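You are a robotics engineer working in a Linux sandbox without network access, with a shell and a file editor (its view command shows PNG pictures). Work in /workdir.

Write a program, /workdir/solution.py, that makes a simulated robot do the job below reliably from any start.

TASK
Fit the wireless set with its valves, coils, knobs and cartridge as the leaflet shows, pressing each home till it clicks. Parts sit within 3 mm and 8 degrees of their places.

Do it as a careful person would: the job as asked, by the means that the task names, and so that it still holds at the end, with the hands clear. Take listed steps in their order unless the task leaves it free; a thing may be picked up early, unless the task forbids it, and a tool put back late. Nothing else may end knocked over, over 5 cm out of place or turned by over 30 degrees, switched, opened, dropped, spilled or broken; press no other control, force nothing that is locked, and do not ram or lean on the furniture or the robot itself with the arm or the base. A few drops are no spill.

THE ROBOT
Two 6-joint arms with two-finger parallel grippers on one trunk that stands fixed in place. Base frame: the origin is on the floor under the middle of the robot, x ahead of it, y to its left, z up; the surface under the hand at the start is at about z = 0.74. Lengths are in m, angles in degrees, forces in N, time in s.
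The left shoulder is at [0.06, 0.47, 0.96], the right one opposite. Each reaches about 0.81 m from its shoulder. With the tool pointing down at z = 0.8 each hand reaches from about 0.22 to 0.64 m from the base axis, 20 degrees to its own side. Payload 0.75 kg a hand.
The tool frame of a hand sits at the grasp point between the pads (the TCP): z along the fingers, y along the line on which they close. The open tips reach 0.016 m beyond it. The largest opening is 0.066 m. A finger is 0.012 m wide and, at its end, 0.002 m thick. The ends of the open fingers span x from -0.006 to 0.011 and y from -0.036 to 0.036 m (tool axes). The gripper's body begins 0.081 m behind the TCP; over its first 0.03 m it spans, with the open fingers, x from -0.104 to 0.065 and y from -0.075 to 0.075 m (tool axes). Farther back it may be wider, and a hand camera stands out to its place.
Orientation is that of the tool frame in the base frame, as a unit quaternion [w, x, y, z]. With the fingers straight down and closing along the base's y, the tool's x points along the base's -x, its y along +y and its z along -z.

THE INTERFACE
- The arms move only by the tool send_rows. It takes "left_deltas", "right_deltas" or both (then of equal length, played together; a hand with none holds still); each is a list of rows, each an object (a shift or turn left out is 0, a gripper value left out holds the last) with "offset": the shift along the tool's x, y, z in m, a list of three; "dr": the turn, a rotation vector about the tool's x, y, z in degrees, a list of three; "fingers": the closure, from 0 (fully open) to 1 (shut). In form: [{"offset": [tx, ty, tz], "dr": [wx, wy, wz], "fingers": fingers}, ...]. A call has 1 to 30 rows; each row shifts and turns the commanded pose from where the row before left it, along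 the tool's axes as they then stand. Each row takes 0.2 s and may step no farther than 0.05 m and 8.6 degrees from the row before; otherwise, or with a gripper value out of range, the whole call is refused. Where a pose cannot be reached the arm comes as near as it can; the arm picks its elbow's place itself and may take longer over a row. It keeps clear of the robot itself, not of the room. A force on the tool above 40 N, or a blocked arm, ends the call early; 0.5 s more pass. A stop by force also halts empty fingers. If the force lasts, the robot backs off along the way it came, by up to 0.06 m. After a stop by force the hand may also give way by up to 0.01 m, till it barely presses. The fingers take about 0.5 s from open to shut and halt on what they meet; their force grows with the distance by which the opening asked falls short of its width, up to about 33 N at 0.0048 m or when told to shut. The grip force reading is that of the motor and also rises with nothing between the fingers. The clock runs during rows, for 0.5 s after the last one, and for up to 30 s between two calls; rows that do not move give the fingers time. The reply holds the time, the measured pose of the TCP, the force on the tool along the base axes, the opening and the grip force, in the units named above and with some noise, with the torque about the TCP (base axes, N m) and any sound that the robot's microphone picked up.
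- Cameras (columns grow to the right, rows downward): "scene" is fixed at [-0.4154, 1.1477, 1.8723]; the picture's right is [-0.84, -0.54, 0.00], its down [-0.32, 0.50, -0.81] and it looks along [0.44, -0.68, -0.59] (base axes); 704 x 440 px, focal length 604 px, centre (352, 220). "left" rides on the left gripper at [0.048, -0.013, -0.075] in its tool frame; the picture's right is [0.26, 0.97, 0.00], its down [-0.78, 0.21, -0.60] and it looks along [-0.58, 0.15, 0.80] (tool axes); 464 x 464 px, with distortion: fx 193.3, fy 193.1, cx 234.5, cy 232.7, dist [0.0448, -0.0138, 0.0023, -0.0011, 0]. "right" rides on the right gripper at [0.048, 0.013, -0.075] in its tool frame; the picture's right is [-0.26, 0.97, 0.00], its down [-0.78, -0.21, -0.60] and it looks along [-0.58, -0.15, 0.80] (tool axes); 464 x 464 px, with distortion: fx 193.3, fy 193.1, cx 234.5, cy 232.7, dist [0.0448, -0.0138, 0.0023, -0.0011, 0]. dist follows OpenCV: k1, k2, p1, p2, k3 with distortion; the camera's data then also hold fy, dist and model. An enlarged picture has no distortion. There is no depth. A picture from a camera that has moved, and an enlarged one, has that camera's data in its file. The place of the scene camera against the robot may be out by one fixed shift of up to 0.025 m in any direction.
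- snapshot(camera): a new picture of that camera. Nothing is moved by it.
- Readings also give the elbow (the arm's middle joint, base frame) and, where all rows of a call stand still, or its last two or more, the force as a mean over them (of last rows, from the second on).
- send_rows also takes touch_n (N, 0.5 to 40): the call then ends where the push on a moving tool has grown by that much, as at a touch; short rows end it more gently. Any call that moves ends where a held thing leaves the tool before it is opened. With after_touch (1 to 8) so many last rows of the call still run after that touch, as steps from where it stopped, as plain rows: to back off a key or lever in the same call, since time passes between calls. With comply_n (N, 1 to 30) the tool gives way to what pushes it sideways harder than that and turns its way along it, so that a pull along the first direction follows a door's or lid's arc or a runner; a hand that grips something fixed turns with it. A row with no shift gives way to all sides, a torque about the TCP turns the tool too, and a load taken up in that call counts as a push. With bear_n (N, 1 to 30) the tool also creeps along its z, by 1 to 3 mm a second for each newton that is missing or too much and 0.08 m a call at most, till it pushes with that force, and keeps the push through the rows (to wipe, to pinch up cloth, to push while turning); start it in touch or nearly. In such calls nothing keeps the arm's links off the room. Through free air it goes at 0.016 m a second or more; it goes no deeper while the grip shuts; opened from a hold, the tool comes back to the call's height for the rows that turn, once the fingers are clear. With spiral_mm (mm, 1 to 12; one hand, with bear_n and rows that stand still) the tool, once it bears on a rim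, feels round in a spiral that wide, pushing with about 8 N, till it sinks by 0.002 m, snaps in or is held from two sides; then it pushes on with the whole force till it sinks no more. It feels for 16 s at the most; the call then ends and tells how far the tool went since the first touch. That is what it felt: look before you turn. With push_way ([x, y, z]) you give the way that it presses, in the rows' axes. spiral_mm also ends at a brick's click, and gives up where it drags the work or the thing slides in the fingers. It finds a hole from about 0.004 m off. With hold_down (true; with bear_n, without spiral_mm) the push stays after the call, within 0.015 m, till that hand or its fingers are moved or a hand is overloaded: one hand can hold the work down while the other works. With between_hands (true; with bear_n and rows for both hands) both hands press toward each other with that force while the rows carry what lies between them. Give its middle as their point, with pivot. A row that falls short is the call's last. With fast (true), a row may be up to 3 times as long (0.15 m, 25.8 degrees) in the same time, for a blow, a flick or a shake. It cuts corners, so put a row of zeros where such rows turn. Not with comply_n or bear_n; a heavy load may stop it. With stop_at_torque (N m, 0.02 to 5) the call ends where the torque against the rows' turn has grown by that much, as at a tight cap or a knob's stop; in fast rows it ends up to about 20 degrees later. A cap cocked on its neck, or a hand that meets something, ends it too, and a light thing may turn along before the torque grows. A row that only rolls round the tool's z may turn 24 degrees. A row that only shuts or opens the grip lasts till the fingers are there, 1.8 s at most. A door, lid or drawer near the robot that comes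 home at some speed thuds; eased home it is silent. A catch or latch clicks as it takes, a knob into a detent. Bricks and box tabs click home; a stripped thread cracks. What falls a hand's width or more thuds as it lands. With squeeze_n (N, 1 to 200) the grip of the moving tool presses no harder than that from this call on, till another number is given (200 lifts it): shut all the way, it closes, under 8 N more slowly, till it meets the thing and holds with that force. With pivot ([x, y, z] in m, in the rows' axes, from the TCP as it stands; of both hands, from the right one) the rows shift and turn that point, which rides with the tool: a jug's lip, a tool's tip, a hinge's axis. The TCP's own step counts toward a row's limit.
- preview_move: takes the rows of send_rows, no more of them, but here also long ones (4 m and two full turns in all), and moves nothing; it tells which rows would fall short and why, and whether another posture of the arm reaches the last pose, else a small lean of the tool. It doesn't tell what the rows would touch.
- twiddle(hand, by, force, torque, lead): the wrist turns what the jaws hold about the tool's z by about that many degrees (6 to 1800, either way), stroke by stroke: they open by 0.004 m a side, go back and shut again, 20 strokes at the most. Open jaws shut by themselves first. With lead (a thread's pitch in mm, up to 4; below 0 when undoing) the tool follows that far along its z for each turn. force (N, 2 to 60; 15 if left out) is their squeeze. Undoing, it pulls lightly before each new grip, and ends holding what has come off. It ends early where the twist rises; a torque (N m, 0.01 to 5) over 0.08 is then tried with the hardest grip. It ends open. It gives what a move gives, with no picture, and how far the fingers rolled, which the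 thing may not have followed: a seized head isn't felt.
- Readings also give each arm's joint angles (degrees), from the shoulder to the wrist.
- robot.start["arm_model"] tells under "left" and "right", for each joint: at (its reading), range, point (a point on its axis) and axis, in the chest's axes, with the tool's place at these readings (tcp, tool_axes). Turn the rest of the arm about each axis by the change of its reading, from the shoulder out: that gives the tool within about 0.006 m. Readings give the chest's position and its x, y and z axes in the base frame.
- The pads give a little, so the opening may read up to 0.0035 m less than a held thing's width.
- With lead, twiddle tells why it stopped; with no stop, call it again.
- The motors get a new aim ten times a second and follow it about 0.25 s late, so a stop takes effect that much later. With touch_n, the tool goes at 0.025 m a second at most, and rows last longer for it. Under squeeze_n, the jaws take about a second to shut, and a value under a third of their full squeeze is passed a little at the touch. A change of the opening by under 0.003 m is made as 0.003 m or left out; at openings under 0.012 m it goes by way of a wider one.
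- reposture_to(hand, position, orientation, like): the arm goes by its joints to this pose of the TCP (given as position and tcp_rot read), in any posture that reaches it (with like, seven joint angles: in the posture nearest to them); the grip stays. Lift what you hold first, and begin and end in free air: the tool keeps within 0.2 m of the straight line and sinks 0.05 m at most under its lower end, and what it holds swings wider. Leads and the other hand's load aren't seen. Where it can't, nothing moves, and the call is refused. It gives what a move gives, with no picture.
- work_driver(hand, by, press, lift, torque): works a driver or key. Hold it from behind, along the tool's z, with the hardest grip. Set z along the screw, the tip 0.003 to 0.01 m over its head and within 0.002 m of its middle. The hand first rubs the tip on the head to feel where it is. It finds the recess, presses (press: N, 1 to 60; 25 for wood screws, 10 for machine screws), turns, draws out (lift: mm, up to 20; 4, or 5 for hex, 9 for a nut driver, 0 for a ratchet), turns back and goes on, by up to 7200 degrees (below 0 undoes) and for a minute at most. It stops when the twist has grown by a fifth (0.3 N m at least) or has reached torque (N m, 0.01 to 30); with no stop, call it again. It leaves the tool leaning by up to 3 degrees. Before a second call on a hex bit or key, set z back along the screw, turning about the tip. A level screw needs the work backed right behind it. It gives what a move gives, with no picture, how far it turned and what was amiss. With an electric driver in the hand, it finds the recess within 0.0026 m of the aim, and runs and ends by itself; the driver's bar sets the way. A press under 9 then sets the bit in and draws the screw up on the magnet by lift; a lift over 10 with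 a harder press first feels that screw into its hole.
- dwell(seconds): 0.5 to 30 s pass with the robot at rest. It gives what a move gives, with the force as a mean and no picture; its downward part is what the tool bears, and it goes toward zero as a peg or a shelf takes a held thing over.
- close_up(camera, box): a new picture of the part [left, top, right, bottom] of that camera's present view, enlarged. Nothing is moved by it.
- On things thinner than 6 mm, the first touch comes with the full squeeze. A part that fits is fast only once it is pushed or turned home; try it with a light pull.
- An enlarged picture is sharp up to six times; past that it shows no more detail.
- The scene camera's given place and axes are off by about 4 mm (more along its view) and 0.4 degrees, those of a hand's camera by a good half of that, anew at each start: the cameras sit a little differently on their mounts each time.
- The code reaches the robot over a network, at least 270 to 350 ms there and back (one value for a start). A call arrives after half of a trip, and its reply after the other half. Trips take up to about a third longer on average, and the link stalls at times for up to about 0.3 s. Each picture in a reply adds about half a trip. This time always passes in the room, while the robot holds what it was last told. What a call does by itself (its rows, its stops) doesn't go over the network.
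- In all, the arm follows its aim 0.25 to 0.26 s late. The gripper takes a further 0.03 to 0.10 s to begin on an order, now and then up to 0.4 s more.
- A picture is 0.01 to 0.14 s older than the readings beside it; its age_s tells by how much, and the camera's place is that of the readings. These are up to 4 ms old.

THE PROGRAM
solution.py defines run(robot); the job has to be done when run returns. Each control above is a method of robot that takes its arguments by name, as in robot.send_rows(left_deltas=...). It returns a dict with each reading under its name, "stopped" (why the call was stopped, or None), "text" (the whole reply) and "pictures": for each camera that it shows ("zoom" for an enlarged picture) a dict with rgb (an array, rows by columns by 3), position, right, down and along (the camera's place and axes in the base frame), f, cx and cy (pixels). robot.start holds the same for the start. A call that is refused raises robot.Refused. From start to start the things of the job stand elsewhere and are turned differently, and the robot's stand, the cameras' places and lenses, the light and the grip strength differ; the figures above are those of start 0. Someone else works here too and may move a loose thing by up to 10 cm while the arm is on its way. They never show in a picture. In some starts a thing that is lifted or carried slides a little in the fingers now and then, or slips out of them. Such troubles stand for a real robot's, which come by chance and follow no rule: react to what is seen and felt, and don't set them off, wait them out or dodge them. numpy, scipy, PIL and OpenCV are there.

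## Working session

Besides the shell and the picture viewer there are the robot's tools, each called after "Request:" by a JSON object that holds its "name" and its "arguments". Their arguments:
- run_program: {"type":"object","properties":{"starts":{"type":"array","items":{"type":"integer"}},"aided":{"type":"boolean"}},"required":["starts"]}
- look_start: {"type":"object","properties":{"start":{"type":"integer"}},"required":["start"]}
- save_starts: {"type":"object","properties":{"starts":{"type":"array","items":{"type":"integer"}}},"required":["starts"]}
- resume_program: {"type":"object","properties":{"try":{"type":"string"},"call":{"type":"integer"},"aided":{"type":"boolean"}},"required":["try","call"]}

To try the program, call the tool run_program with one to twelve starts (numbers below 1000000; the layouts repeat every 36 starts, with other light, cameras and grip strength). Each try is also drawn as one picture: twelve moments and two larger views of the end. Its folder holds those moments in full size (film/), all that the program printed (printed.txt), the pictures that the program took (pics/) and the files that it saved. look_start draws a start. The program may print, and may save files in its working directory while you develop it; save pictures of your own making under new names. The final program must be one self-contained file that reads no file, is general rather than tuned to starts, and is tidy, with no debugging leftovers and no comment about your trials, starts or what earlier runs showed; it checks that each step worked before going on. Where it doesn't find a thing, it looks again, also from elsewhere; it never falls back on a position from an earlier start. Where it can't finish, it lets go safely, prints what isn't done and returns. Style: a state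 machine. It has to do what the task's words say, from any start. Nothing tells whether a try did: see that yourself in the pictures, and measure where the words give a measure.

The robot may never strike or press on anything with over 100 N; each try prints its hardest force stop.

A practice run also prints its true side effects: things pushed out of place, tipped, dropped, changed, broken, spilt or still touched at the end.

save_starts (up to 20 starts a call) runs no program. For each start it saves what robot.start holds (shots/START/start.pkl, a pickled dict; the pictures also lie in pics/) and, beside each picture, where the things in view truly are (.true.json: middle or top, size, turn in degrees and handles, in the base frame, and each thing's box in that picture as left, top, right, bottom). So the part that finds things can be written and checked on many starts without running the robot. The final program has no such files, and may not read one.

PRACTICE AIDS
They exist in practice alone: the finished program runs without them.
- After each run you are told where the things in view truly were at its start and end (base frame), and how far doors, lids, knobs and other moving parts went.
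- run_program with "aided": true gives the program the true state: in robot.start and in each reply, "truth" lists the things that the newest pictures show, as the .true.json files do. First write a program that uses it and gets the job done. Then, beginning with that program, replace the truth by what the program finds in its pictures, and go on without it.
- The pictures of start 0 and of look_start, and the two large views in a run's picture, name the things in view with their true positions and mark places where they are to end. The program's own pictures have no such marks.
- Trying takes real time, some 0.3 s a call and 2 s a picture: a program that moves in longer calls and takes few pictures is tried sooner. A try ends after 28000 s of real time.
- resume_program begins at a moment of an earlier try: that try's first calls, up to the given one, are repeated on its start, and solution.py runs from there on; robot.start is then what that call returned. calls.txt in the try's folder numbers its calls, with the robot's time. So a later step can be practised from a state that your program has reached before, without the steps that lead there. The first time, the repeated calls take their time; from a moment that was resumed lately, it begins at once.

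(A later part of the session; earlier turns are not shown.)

```bash
cd /workdir && cat > insp.py <<'E'
#!/usr/bin/env python3
import sys,glob,cv2,numpy as np
rows=[]
for run in sys.argv[1:]:
    fs=sorted(glob.glob('/workdir/runs/%s/pics/*_zoom.png'%run),key=lambda f:int(f.split('/')[-1].split('_')[0]))[-16:]
    ims=[cv2.resize(cv2.imread(f),(330,330)) for f in fs[1::2]];cv2.putText(ims[0],run,(4,16),0,.6,(0,255,255),1)
    rows+=[np.hstack(ims[:4]),np.hstack(ims[4:])]
cv2.imwrite('/workdir/v/m.png',np.vstack(rows))
E
chmod +x insp.py; ./insp.py 059_start109 059_start112
```

```text
(no output)
```

View /workdir/v/m.png

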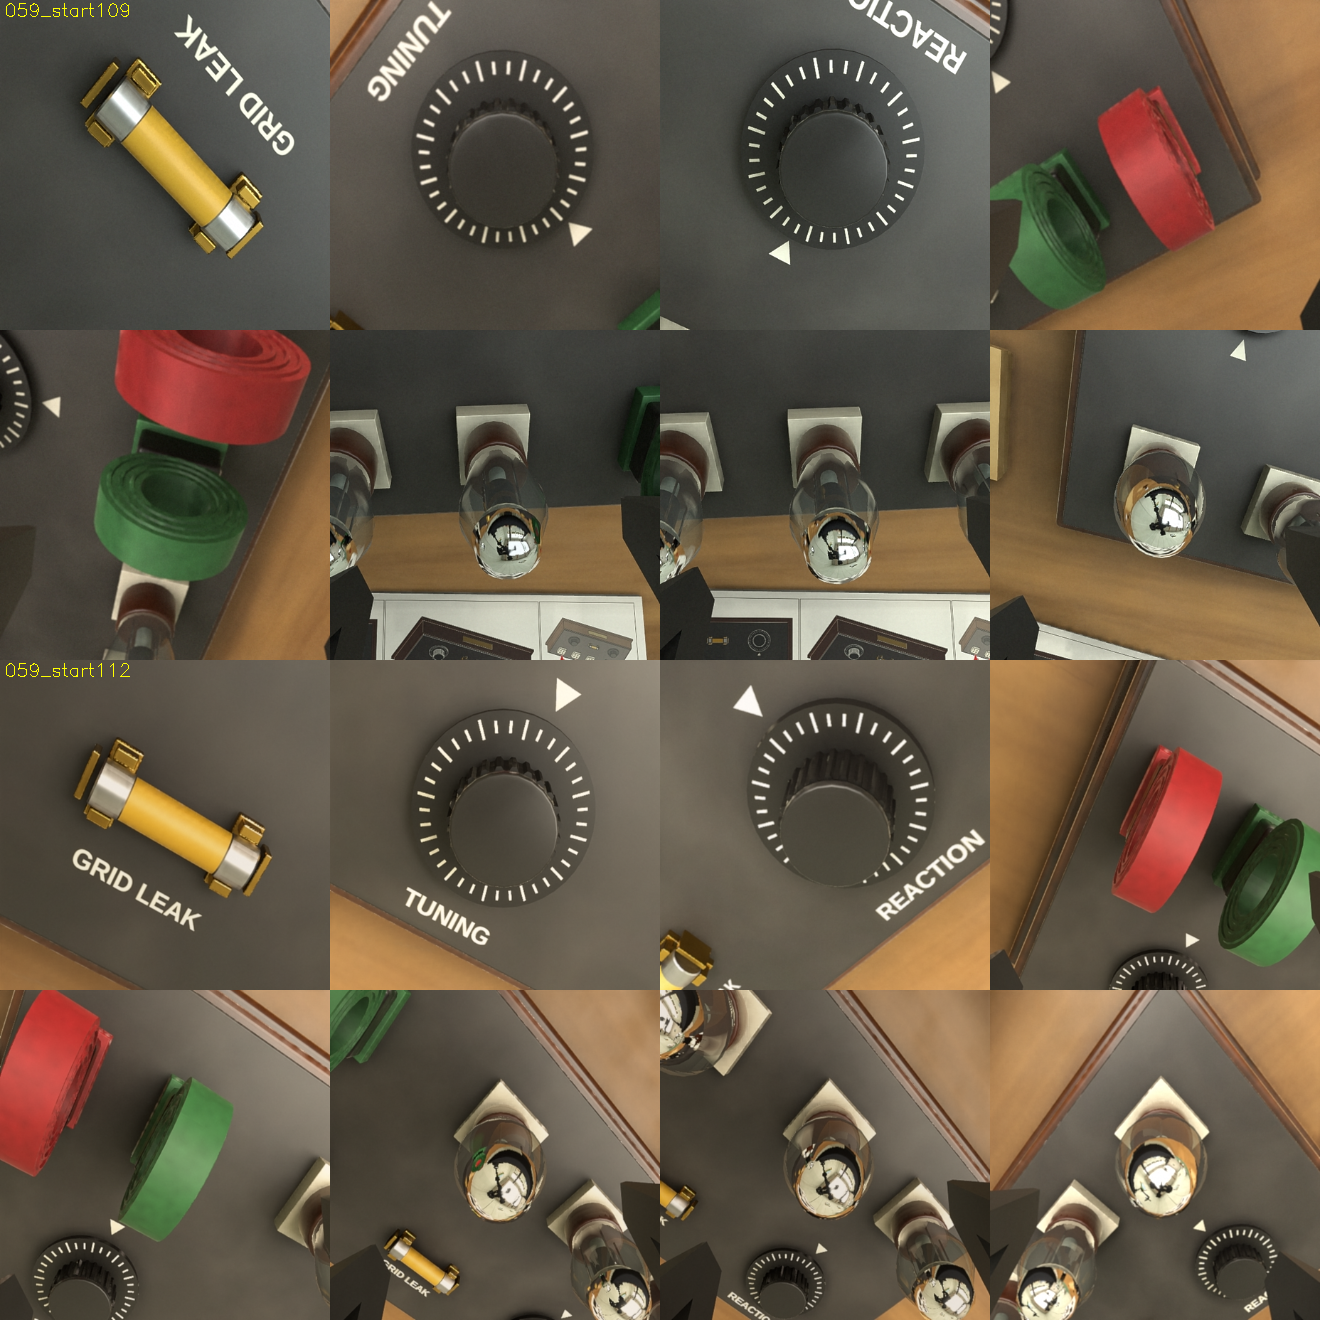

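Request:
{"name": "run_program", "arguments": {"starts": [115,116,117,118,119,120,123,129]}}

```text
start 115: the program ran to its end; ended at 1062 s after 680 calls; force stops 0; side effects: none; picture: runs/060_start115/film.png
truly, at the start (base frame, m): wireless set middle [0.4, -0.059, 0.782], turned -94.0 degrees; radio valve middle [0.605, -0.289, 0.758], turned -64.0 degrees; radio valve middle [0.311, -0.338, 0.757], turned 129.0 degrees; radio valve middle [0.579, -0.412, 0.758], turned 30.0 degrees; red coil middle [0.587, 0.397, 0.749], turned 89.0 degrees; green coil middle [0.575, 0.227, 0.749], turned 72.0 degrees; tuning knob middle [0.278, 0.196, 0.751], turned -150.0 degrees; tuning knob middle [0.388, 0.278, 0.751], turned 1.0 degrees; yellow cartridge middle [0.385, -0.469, 0.746], turned -175.0 degrees; cartridge rest middle [0.385, -0.346, 0.746], turned -93.0 degrees; coil block middle [0.517, 0.299, 0.752], turned -96.0 degrees
truly, at the end (base frame, m): wireless set middle [0.4, -0.059, 0.782], turned -94.0 degrees; radio valve middle [0.441, -0.192, 0.857], turned 176.0 degrees; radio valve middle [0.446, -0.118, 0.857], turned 86.0 degrees; red coil middle [0.456, 0.089, 0.847], turned 85.0 degrees; green coil middle [0.453, 0.04, 0.847], turned 85.0 degrees; tuning knob middle [0.348, -0.161, 0.821], turned -125.0 degrees; tuning knob middle [0.363, 0.049, 0.821], turned -95.0 degrees; yellow cartridge middle [0.355, -0.055, 0.816], turned -94.0 degrees; cartridge rest middle [0.385, -0.346, 0.746], turned -93.0 degrees

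start 116: the program ran to its end; ended at 1370 s after 913 calls; force stops 0; side effects: none; picture: runs/060_start116/film.png
truly, at the start (base frame, m): wireless set middle [0.44, -0.046, 0.782], turned -90.0 degrees; radio valve middle [0.412, -0.513, 0.758], turned -128.0 degrees; radio valve middle [0.282, -0.211, 0.758], turned 41.0 degrees; radio valve middle [0.385, -0.437, 0.758], turned 102.0 degrees; red coil middle [0.365, 0.394, 0.749], turned 173.0 degrees; green coil middle [0.597, 0.008, 0.749], turned 15.0 degrees; tuning knob middle [0.388, 0.212, 0.751], turned 81.0 degrees; tuning knob middle [0.393, 0.304, 0.751], turned -5.0 degrees; yellow cartridge middle [0.586, -0.298, 0.746], turned -178.0 degrees; coil block middle [0.495, 0.264, 0.752], turned -90.0 degrees; cartridge rest middle [0.38, -0.346, 0.746], turned -90.0 degrees
truly, at the end (base frame, m): wireless set middle [0.44, -0.046, 0.782], turned -90.0 degrees; radio valve middle [0.49, -0.101, 0.857], turned -180.0 degrees; radio valve middle [0.49, -0.026, 0.857], turned -90.0 degrees; radio valve middle [0.49, -0.176, 0.857], turned 90.0 degrees; red coil middle [0.485, 0.106, 0.847], turned 91.0 degrees; green coil middle [0.485, 0.057, 0.847], turned 90.0 degrees; tuning knob middle [0.395, 0.059, 0.821], turned -21.0 degrees; tuning knob middle [0.395, -0.151, 0.821], turned -106.0 degrees; yellow cartridge middle [0.395, -0.045, 0.816], turned -90.0 degrees; cartridge rest middle [0.378, -0.346, 0.746], turned -89.0 degrees; valve block middle [0.486, -0.373, 0.752], turned -93.0 degrees; coil block middle [0.495, 0.264, 0.752], turned -90.0 degrees

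start 117: the program ran to its end; ended at 2051 s after 1281 calls; force stops 0; side effects: wset coil block was pushed out of place; picture: runs/060_start117/film.png
truly, at the start (base frame, m): wireless set middle [0.44, -0.146, 0.782], turned -90.0 degrees; radio valve middle [0.635, -0.613, 0.758], turned -69.0 degrees; radio valve middle [0.604, -0.151, 0.758], turned -42.0 degrees; radio valve middle [0.386, -0.593, 0.758], turned 95.0 degrees; red coil middle [0.369, 0.278, 0.749], turned 77.0 degrees; green coil middle [0.29, 0.122, 0.749], turned -120.0 degrees; tuning knob middle [0.249, -0.107, 0.751], turned 55.0 degrees; tuning knob middle [0.604, 0.001, 0.751], turned 169.0 degrees; yellow cartridge middle [0.616, -0.249, 0.746], turned 142.0 degrees; coil block middle [0.495, 0.164, 0.752], turned -90.0 degrees; cartridge rest middle [0.38, -0.446, 0.746], turned -90.0 degrees
truly, at the end (base frame, m): wireless set middle [0.44, -0.146, 0.782], turned -90.0 degrees; radio valve middle [0.49, -0.276, 0.857], turned 180.0 degrees; radio valve middle [0.49, -0.201, 0.857], turned -90.0 degrees; radio valve middle [0.49, -0.126, 0.857], turned 180.0 degrees; red coil middle [0.485, 0.006, 0.847], turned 90.0 degrees; green coil middle [0.485, -0.043, 0.847], turned -89.0 degrees; tuning knob middle [0.395, -0.251, 0.821], turned -40.0 degrees; tuning knob middle [0.395, -0.041, 0.821], turned 0.0 degrees; yellow cartridge middle [0.395, -0.145, 0.816], turned 90.0 degrees; cartridge rest middle [0.38, -0.446, 0.746], turned -90.0 degrees

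start 118: the program ran to its end; ended at 1243 s after 844 calls; force stops 0; side effects: none; picture: runs/060_start118/film.png
truly, at the start (base frame, m): wireless set middle [0.39, -0.096, 0.782], turned -90.0 degrees; radio valve middle [0.365, -0.532, 0.758], turned -164.0 degrees; radio valve middle [0.493, -0.368, 0.758], turned -118.0 degrees; radio valve middle [0.255, -0.326, 0.758], turned -11.0 degrees; red coil middle [0.499, 0.196, 0.749], turned -155.0 degrees; green coil middle [0.239, 0.011, 0.749], turned 59.0 degrees; tuning knob middle [0.55, -0.071, 0.751], turned -174.0 degrees; tuning knob middle [0.282, 0.206, 0.751], turned -160.0 degrees; yellow cartridge middle [0.348, -0.462, 0.746], turned 45.0 degrees; valve block middle [0.429, -0.429, 0.752], turned -80.0 degrees; cartridge rest middle [0.33, -0.396, 0.746], turned -90.0 degrees; coil block middle [0.415, 0.246, 0.752], turned -88.0 degrees; leaflet middle [0.71, -0.136, 0.873], turned -88.0 degrees
truly, at the end (base frame, m): wireless set middle [0.39, -0.096, 0.782], turned -90.0 degrees; radio valve middle [0.44, -0.151, 0.857], turned 180.0 degrees; radio valve middle [0.44, -0.226, 0.857], turned 180.0 degrees; red coil middle [0.435, 0.056, 0.847], turned 91.0 degrees; green coil middle [0.435, 0.007, 0.847], turned 90.0 degrees; tuning knob middle [0.345, -0.201, 0.821], turned 90.0 degrees; tuning knob middle [0.345, 0.009, 0.821], turned 110.0 degrees; yellow cartridge middle [0.345, -0.095, 0.816], turned -90.0 degrees; cartridge rest middle [0.33, -0.396, 0.746], turned -90.0 degrees; coil block middle [0.415, 0.246, 0.752], turned -88.0 degrees; valve block middle [0.429, -0.429, 0.752], turned -80.0 degrees

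start 119: the program ran to its end; ended at 1301 s after 917 calls; force stops 0; side effects: none; picture: runs/060_start119/film.png
truly, at the start (base frame, m): wireless set middle [0.548, -0.103, 0.782], turned -90.0 degrees; radio valve middle [0.505, -0.572, 0.758], turned 175.0 degrees; radio valve middle [0.67, -0.324, 0.758], turned 0.0 degrees; radio valve middle [0.421, -0.329, 0.758], turned 58.0 degrees; red coil middle [0.537, 0.338, 0.749], turned -45.0 degrees; green coil middle [0.689, 0.113, 0.749], turned 170.0 degrees; tuning knob middle [0.503, 0.242, 0.751], turned -78.0 degrees; tuning knob middle [0.348, 0.106, 0.751], turned 86.0 degrees; yellow cartridge middle [0.414, -0.489, 0.746], turned -116.0 degrees; coil block middle [0.595, 0.214, 0.752], turned -90.0 degrees; cartridge rest middle [0.48, -0.396, 0.746], turned -90.0 degrees
truly, at the end (base frame, m): wireless set middle [0.548, -0.103, 0.782], turned -90.0 degrees; radio valve middle [0.598, -0.158, 0.857], turned 180.0 degrees; radio valve middle [0.597, -0.233, 0.857], turned 180.0 degrees; radio valve middle [0.598, -0.083, 0.857], turned 180.0 degrees; red coil middle [0.593, 0.049, 0.847], turned 88.0 degrees; green coil middle [0.593, 0.0, 0.847], turned 88.0 degrees; tuning knob middle [0.503, 0.002, 0.821], turned 179.0 degrees; tuning knob middle [0.502, -0.208, 0.821], turned -10.0 degrees; yellow cartridge middle [0.503, -0.102, 0.816], turned -90.0 degrees

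start 120: the program ran to its end; ended at 1851 s after 1278 calls; force stops 0; side effects: none; picture: runs/060_start120/film.png
truly, at the start (base frame, m): wireless set middle [0.48, -0.095, 0.782], turned -87.0 degrees; radio valve middle [0.342, -0.444, 0.758], turned 91.0 degrees; radio valve middle [0.328, -0.322, 0.758], turned 133.0 degrees; radio valve middle [0.607, -0.486, 0.763], turned -24.0 degrees; red coil middle [0.56, 0.119, 0.774], turned 93.0 degrees; green coil middle [0.437, 0.335, 0.749], turned 15.0 degrees; tuning knob middle [0.337, 0.26, 0.751], turned -169.0 degrees; tuning knob middle [0.449, 0.188, 0.751], turned -47.0 degrees; yellow cartridge middle [0.7, -0.362, 0.746], turned 75.0 degrees; cartridge rest middle [0.43, -0.396, 0.746], turned -90.0 degrees; valve block middle [0.525, -0.438, 0.752], turned -85.0 degrees; coil block middle [0.585, 0.225, 0.752], turned -93.0 degrees; leaflet middle [0.791, -0.093, 0.873], turned -83.0 degrees
truly, at the end (base frame, m): wireless set middle [0.48, -0.095, 0.782], turned -87.0 degrees; radio valve middle [0.536, -0.223, 0.857], turned -177.0 degrees; radio valve middle [0.533, -0.148, 0.857], turned 93.0 degrees; radio valve middle [0.529, -0.073, 0.857], turned -177.0 degrees; red coil middle [0.518, 0.059, 0.847], turned 93.0 degrees; green coil middle [0.52, 0.01, 0.847], turned 93.0 degrees; tuning knob middle [0.43, 0.008, 0.821], turned 13.0 degrees; tuning knob middle [0.44, -0.202, 0.821], turned -123.0 degrees; yellow cartridge middle [0.435, -0.097, 0.816], turned 93.0 degrees; cartridge rest middle [0.43, -0.396, 0.746], turned -90.0 degrees

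start 123: the program ran to its end; ended at 1527 s after 1011 calls; force stops 0; side effects: none; picture: runs/060_start123/film.png
truly, at the start (base frame, m): wireless set middle [0.472, -0.003, 0.782], turned -179.0 degrees; radio valve middle [0.695, -0.456, 0.758], turned -12.0 degrees; radio valve middle [0.562, -0.229, 0.758], turned 148.0 degrees; radio valve middle [0.539, -0.344, 0.758], turned 119.0 degrees; red coil middle [0.44, 0.185, 0.749], turned -56.0 degrees; green coil middle [0.618, 0.295, 0.749], turned -64.0 degrees; tuning knob middle [0.637, 0.187, 0.751], turned -112.0 degrees; tuning knob middle [0.312, 0.179, 0.751], turned -126.0 degrees; yellow cartridge middle [0.354, -0.275, 0.746], turned -142.0 degrees; cartridge rest middle [0.43, -0.346, 0.746], turned -90.0 degrees; coil block middle [0.545, 0.264, 0.752], turned -90.0 degrees
truly, at the end (base frame, m): wireless set middle [0.472, -0.003, 0.782], turned -179.0 degrees; radio valve middle [0.343, -0.056, 0.857], turned 1.0 degrees; radio valve middle [0.493, -0.053, 0.857], turned -179.0 degrees; radio valve middle [0.418, -0.054, 0.857], turned -89.0 degrees; red coil middle [0.625, -0.045, 0.847], turned -178.0 degrees; green coil middle [0.576, -0.046, 0.847], turned -179.0 degrees; tuning knob middle [0.366, 0.04, 0.821], turned -149.0 degrees; tuning knob middle [0.576, 0.044, 0.821], turned -162.0 degrees; yellow cartridge middle [0.471, 0.042, 0.816], turned 1.0 degrees; cartridge rest middle [0.43, -0.346, 0.746], turned -90.0 degrees

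start 129: the program ran to its end; ended at 1251 s after 828 calls; force stops 0; side effects: none; picture: runs/060_start129/film.png
truly, at the start (base frame, m): wireless set middle [0.409, -0.101, 0.782], turned 83.0 degrees; radio valve middle [0.359, -0.454, 0.758], turned 90.0 degrees; radio valve middle [0.481, -0.416, 0.758], turned -161.0 degrees; radio valve middle [0.603, -0.298, 0.758], turned -127.0 degrees; red coil middle [0.471, 0.389, 0.749], turned 36.0 degrees; green coil middle [0.366, 0.177, 0.749], turned 164.0 degrees; tuning knob middle [0.421, 0.323, 0.751], turned 6.0 degrees; tuning knob middle [0.641, 0.043, 0.751], turned 137.0 degrees; yellow cartridge middle [0.694, -0.395, 0.746], turned 168.0 degrees; cartridge rest middle [0.43, -0.396, 0.746], turned -90.0 degrees; coil block middle [0.545, 0.214, 0.752], turned -90.0 degrees; valve block middle [0.54, -0.431, 0.752], turned -90.0 degrees
truly, at the end (base frame, m): wireless set middle [0.409, -0.101, 0.782], turned 83.0 degrees; radio valve middle [0.367, -0.04, 0.857], turned 173.0 degrees; radio valve middle [0.376, 0.034, 0.857], turned 173.0 degrees; radio valve middle [0.357, -0.115, 0.857], turned 173.0 degrees; red coil middle [0.345, -0.246, 0.847], turned 84.0 degrees; green coil middle [0.352, -0.198, 0.847], turned 83.0 degrees; tuning knob middle [0.467, -0.003, 0.821], turned -82.0 degrees; tuning knob middle [0.441, -0.211, 0.821], turned -177.0 degrees; yellow cartridge middle [0.454, -0.108, 0.816], turned -97.0 degrees; cartridge rest middle [0.43, -0.396, 0.746], turned -90.0 degrees
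```

```bash
cd /workdir; ls runs/060_start117/film; ls runs/060_start117/pics | wc -l; sed -n '99,103p;224,330p' runs/056_start81/trace.txt | grep -v "merit 0.[0-3]" | cut -c1-140
```

```text
00_0s.png
01_46s.png
02_105s.png
03_171s.png
04_268s.png
05_422s.png
06_656s.png
07_835s.png
08_1037s.png
09_1283s.png
10_1667s.png
11_2051s.png
1388
bounds [ 177.5  882.5 -747.5  437.5] 
   coil block [500.  160.6 752.5] 1.00 
   valve block [ 561.4 -496.7  752.5] 0.99 
   leaflet [ 771.2 -149.9  875.1] 0.89 
   valve [ 382.9 -596.4  756.4] 0.88 
STATE plan t=214
  planner 2
MOVE knob left 5.8 [604.7  -1.5 749.1] drag [-12.2  68.9   0. ]
STATE drag t=214
   arrived [-5.1 -0.3 -2.9]
  measure 117 knob [604.3   2.5 750.6] merit 0.81 known
   on handle [ 1.6 -1.6  5.3] [-7.   5.   6.9]
   drawn [ 9.9 -5.1 -6. ]
STATE plan t=246
STATE search t=246
   arrived [-4.6  0.3 -3. ]
  calib 118 right 0.95 411 [-1.7  3.2  0.3  0.6  0.1 -0. ] [-1.6 -0.4  0.1  3.4  1.2 -1.2  0.8  0.6 -2.5 -0.1  0.2  0.1]
  measure 120 coil block [498.6 121.2 751.7] merit 0.53 known
  measure 122 valve block [494.2 193.1 751.6] merit 0.48 
  measure 124 knob [606.9  -0.9 752.1] merit 0.86 
STATE plan t=258
  planner 3
MOVE knob left 7.7 [606.9  -0.9 752.1] drag [-12.2  68.9   0. ]
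STATE drag t=258
   arrived [ 1.   7.  -8.1]
  measure 131 knob [604.3   6.3 747.3] merit 0.93 known
   on handle [ 2.6 -0.4  3.4] [-0.3  0.3  5.4]
   drawn [ 8.6 -5.  -7.2]
STATE plan t=304
STATE search t=304
   arrived [ 0.5 -1.1 -7.4]
  calib 132 right 0.95 392 [-0.4  0.8  0.   0.1  0.  -0. ] [-1.6 -0.3  0.1  3.4  1.2 -1.2  0.9  0.7 -2.7 -0.1  0.2  0.1]
  measure 134 coil block [497.7 121.  751.5] merit 0.53 
  measure 136 valve block [493.4 192.9 752.2] merit 0.46 
  measure 137 knob [605.9  -1.2 751.4] merit 0.81 
STATE plan t=316
  planner 4
MOVE knob right 8.5 [605.9  -1.2 751.4] drag [ 12.2 -68.9   0. ]
STATE drag t=316
   arrived [ 0.8  0.4 -4.4]
  measure 144 knob [605.2  -1.  751.7] merit 0.69 known
   on handle [0.3 0.4 2.8] [-13.9 -10.3   6.1]
   drawn [8.4 6.7 1.5]
STATE plan t=358
STATE search t=358
   arrived [ 1.5 -3.6  0.2]
  calib 145 right 0.94 630 [-2.1 -0.3 -1.7  0.5  0.3 -0.3] [-1.6 -0.3 -0.   3.3  1.3 -1.2  0.7  0.4 -2.9 -0.1  0.3  0.2]
  measure 152 knob [609.2 -63.2 750. ] merit 0.86 
  measure 154 valve [ 603.6 -152.7  758.3] merit 0.67 known
  stray 161 valve [607.4 -98.9 757.1] [ 599.4 -100.4  784.8] tilt 38 merit 0.41
STATE plan t=364
  planner 5
MOVE knob right 7.9 [609.2 -63.2 750. ] transfer
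STATE approach t=364
   arrived [ 3.8 -2.1  4.6]
  measure 167 knob [610.3 -63.6 752.2] merit 0.83 known
  measure 170 knob [610.2 -63.6 752.3] merit 0.82 known
  planner 6
   grip right 6.8 opening 38 tilt 35 True
STATE grasp t=389
  measure 171 knob [610.7 -63.7 752. ] merit 0.84 known
at grip [-0.5  0.3 -0.1 -0.1  0.4  0.5] [-12.4  -7.9   3. ]
width 29.4 30.5
held 172 [-1.1 -0.2  0.2  0.1 -0.2 -0.1] merit 0.90
STATE lay_down t=409
   arrived [0.1 1.4 6.1]
held 173 [ 0.1  0.  -0.   0.   0.   0. ] merit 0.84
   lay 12 [ 1.6 -0.5  0.6] [-4.9 -1.4  3.2]
   lay 10 [0.3 0.2 0.2] [ 1.4 -0.1  2.7]
   lay 8 [-0.1 -0.1  0.2] [ 1.3 -0.3  2.5]
   lay 6 [-0.  -0.1 -1.1] [-6.7 -1.9  2.5]
   lay 4 [-0.1  0.  -0.3] [-6.  -1.1  2.3]
   lay 2 [-0.2 -0.1 -0.3] [-5.4 -1.6  3.4]
   lay 0 [ 0.4 -0.   1.7] [-5.4 -1.4  6. ]
   lay -2 [1.8 0.1 3.4] [ 2.8  1.9 10.5]
  measure 174 knob [ 443.8 -521.6  752.8] merit 0.81 known
STATE plan t=435
  planner 7
MOVE knob right 0.0 [ 443.8 -521.6  752.8] 
```

View /workdir/runs/060_start117/film.png

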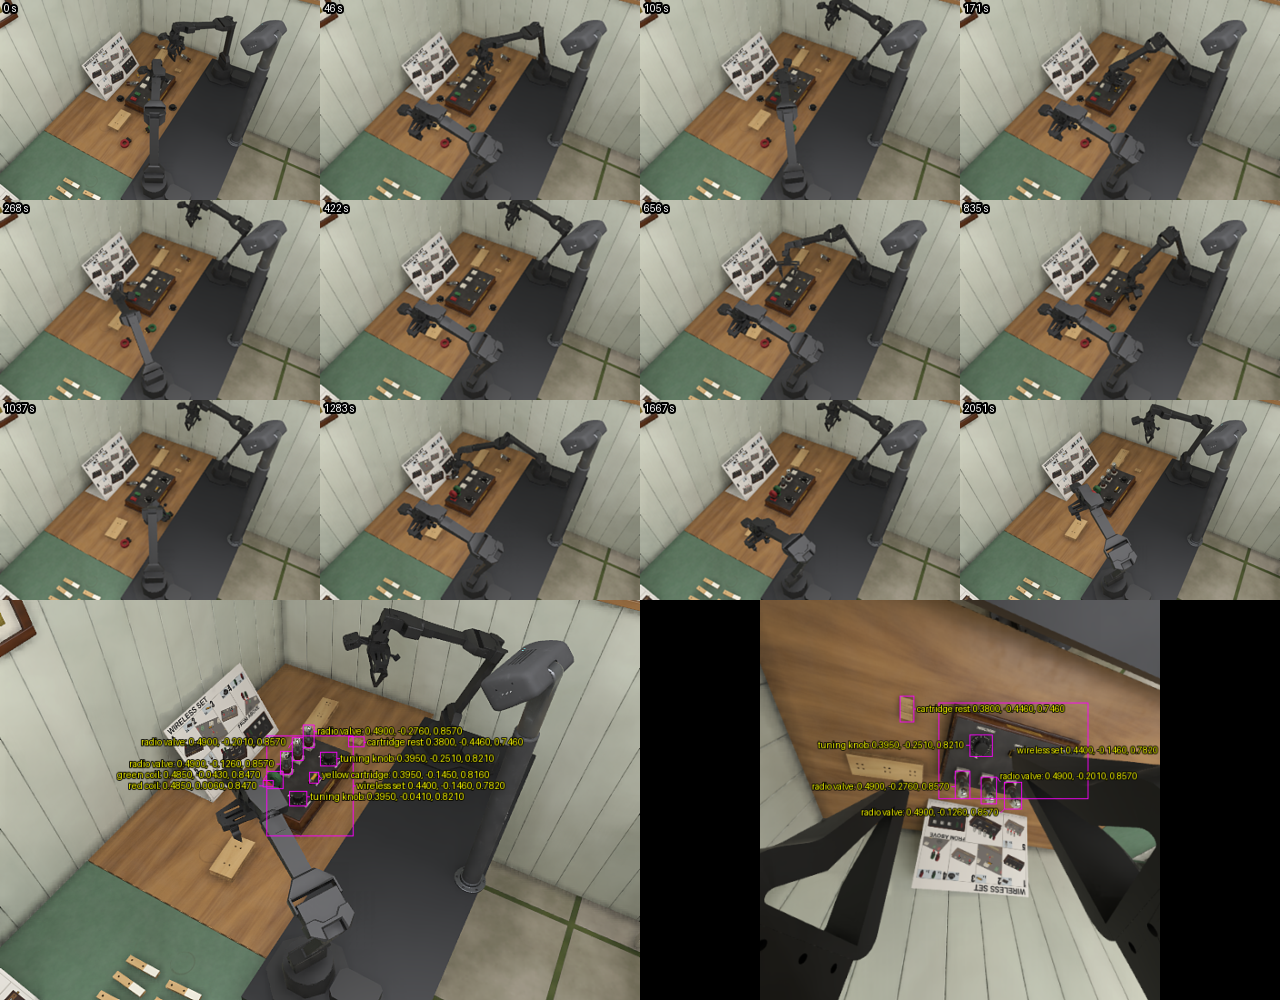

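```bash
cd /workdir && cmp solution.py v/final_059.py && echo same && ./insp.py 060_start115 060_start118; ls runs/060_start117 runs/060_start117/film; wc -l src/*.py
```

```text
same
runs/060_start117:
calls.txt
film
film.png
pics
printed.txt
solution.py

runs/060_start117/film:
00_0s.png
01_46s.png
02_105s.png
03_171s.png
04_268s.png
05_422s.png
06_656s.png
07_835s.png
08_1037s.png
09_1283s.png
10_1667s.png
11_2051s.png
   144 src/a_geom.py
   310 src/b_shapes.py
   304 src/c_models.py
   283 src/d_arm.py
    54 src/dev0.py
    20 src/dev1.py
    17 src/e1.py
    30 src/e10.py
    10 src/e11.py
    21 src/e12.py
    19 src/e13.py
    23 src/e14.py
    37 src/e2.py
    10 src/e3.py
    27 src/e4.py
    16 src/e5.py
    28 src/e6.py
    11 src/e7.py
    14 src/e8.py
    18 src/e9.py
   117 src/e_find.py
   299 src/e_scene.py
   341 src/f_plan.py
   472 src/g_job.py
    27 src/kin.py
    25 src/x1.py
    25 src/x2.py
    21 src/x3.py
    16 src/x4.py
     8 src/x5.py
    34 src/x6.py
    63 src/zdev.py
  2844 total
```

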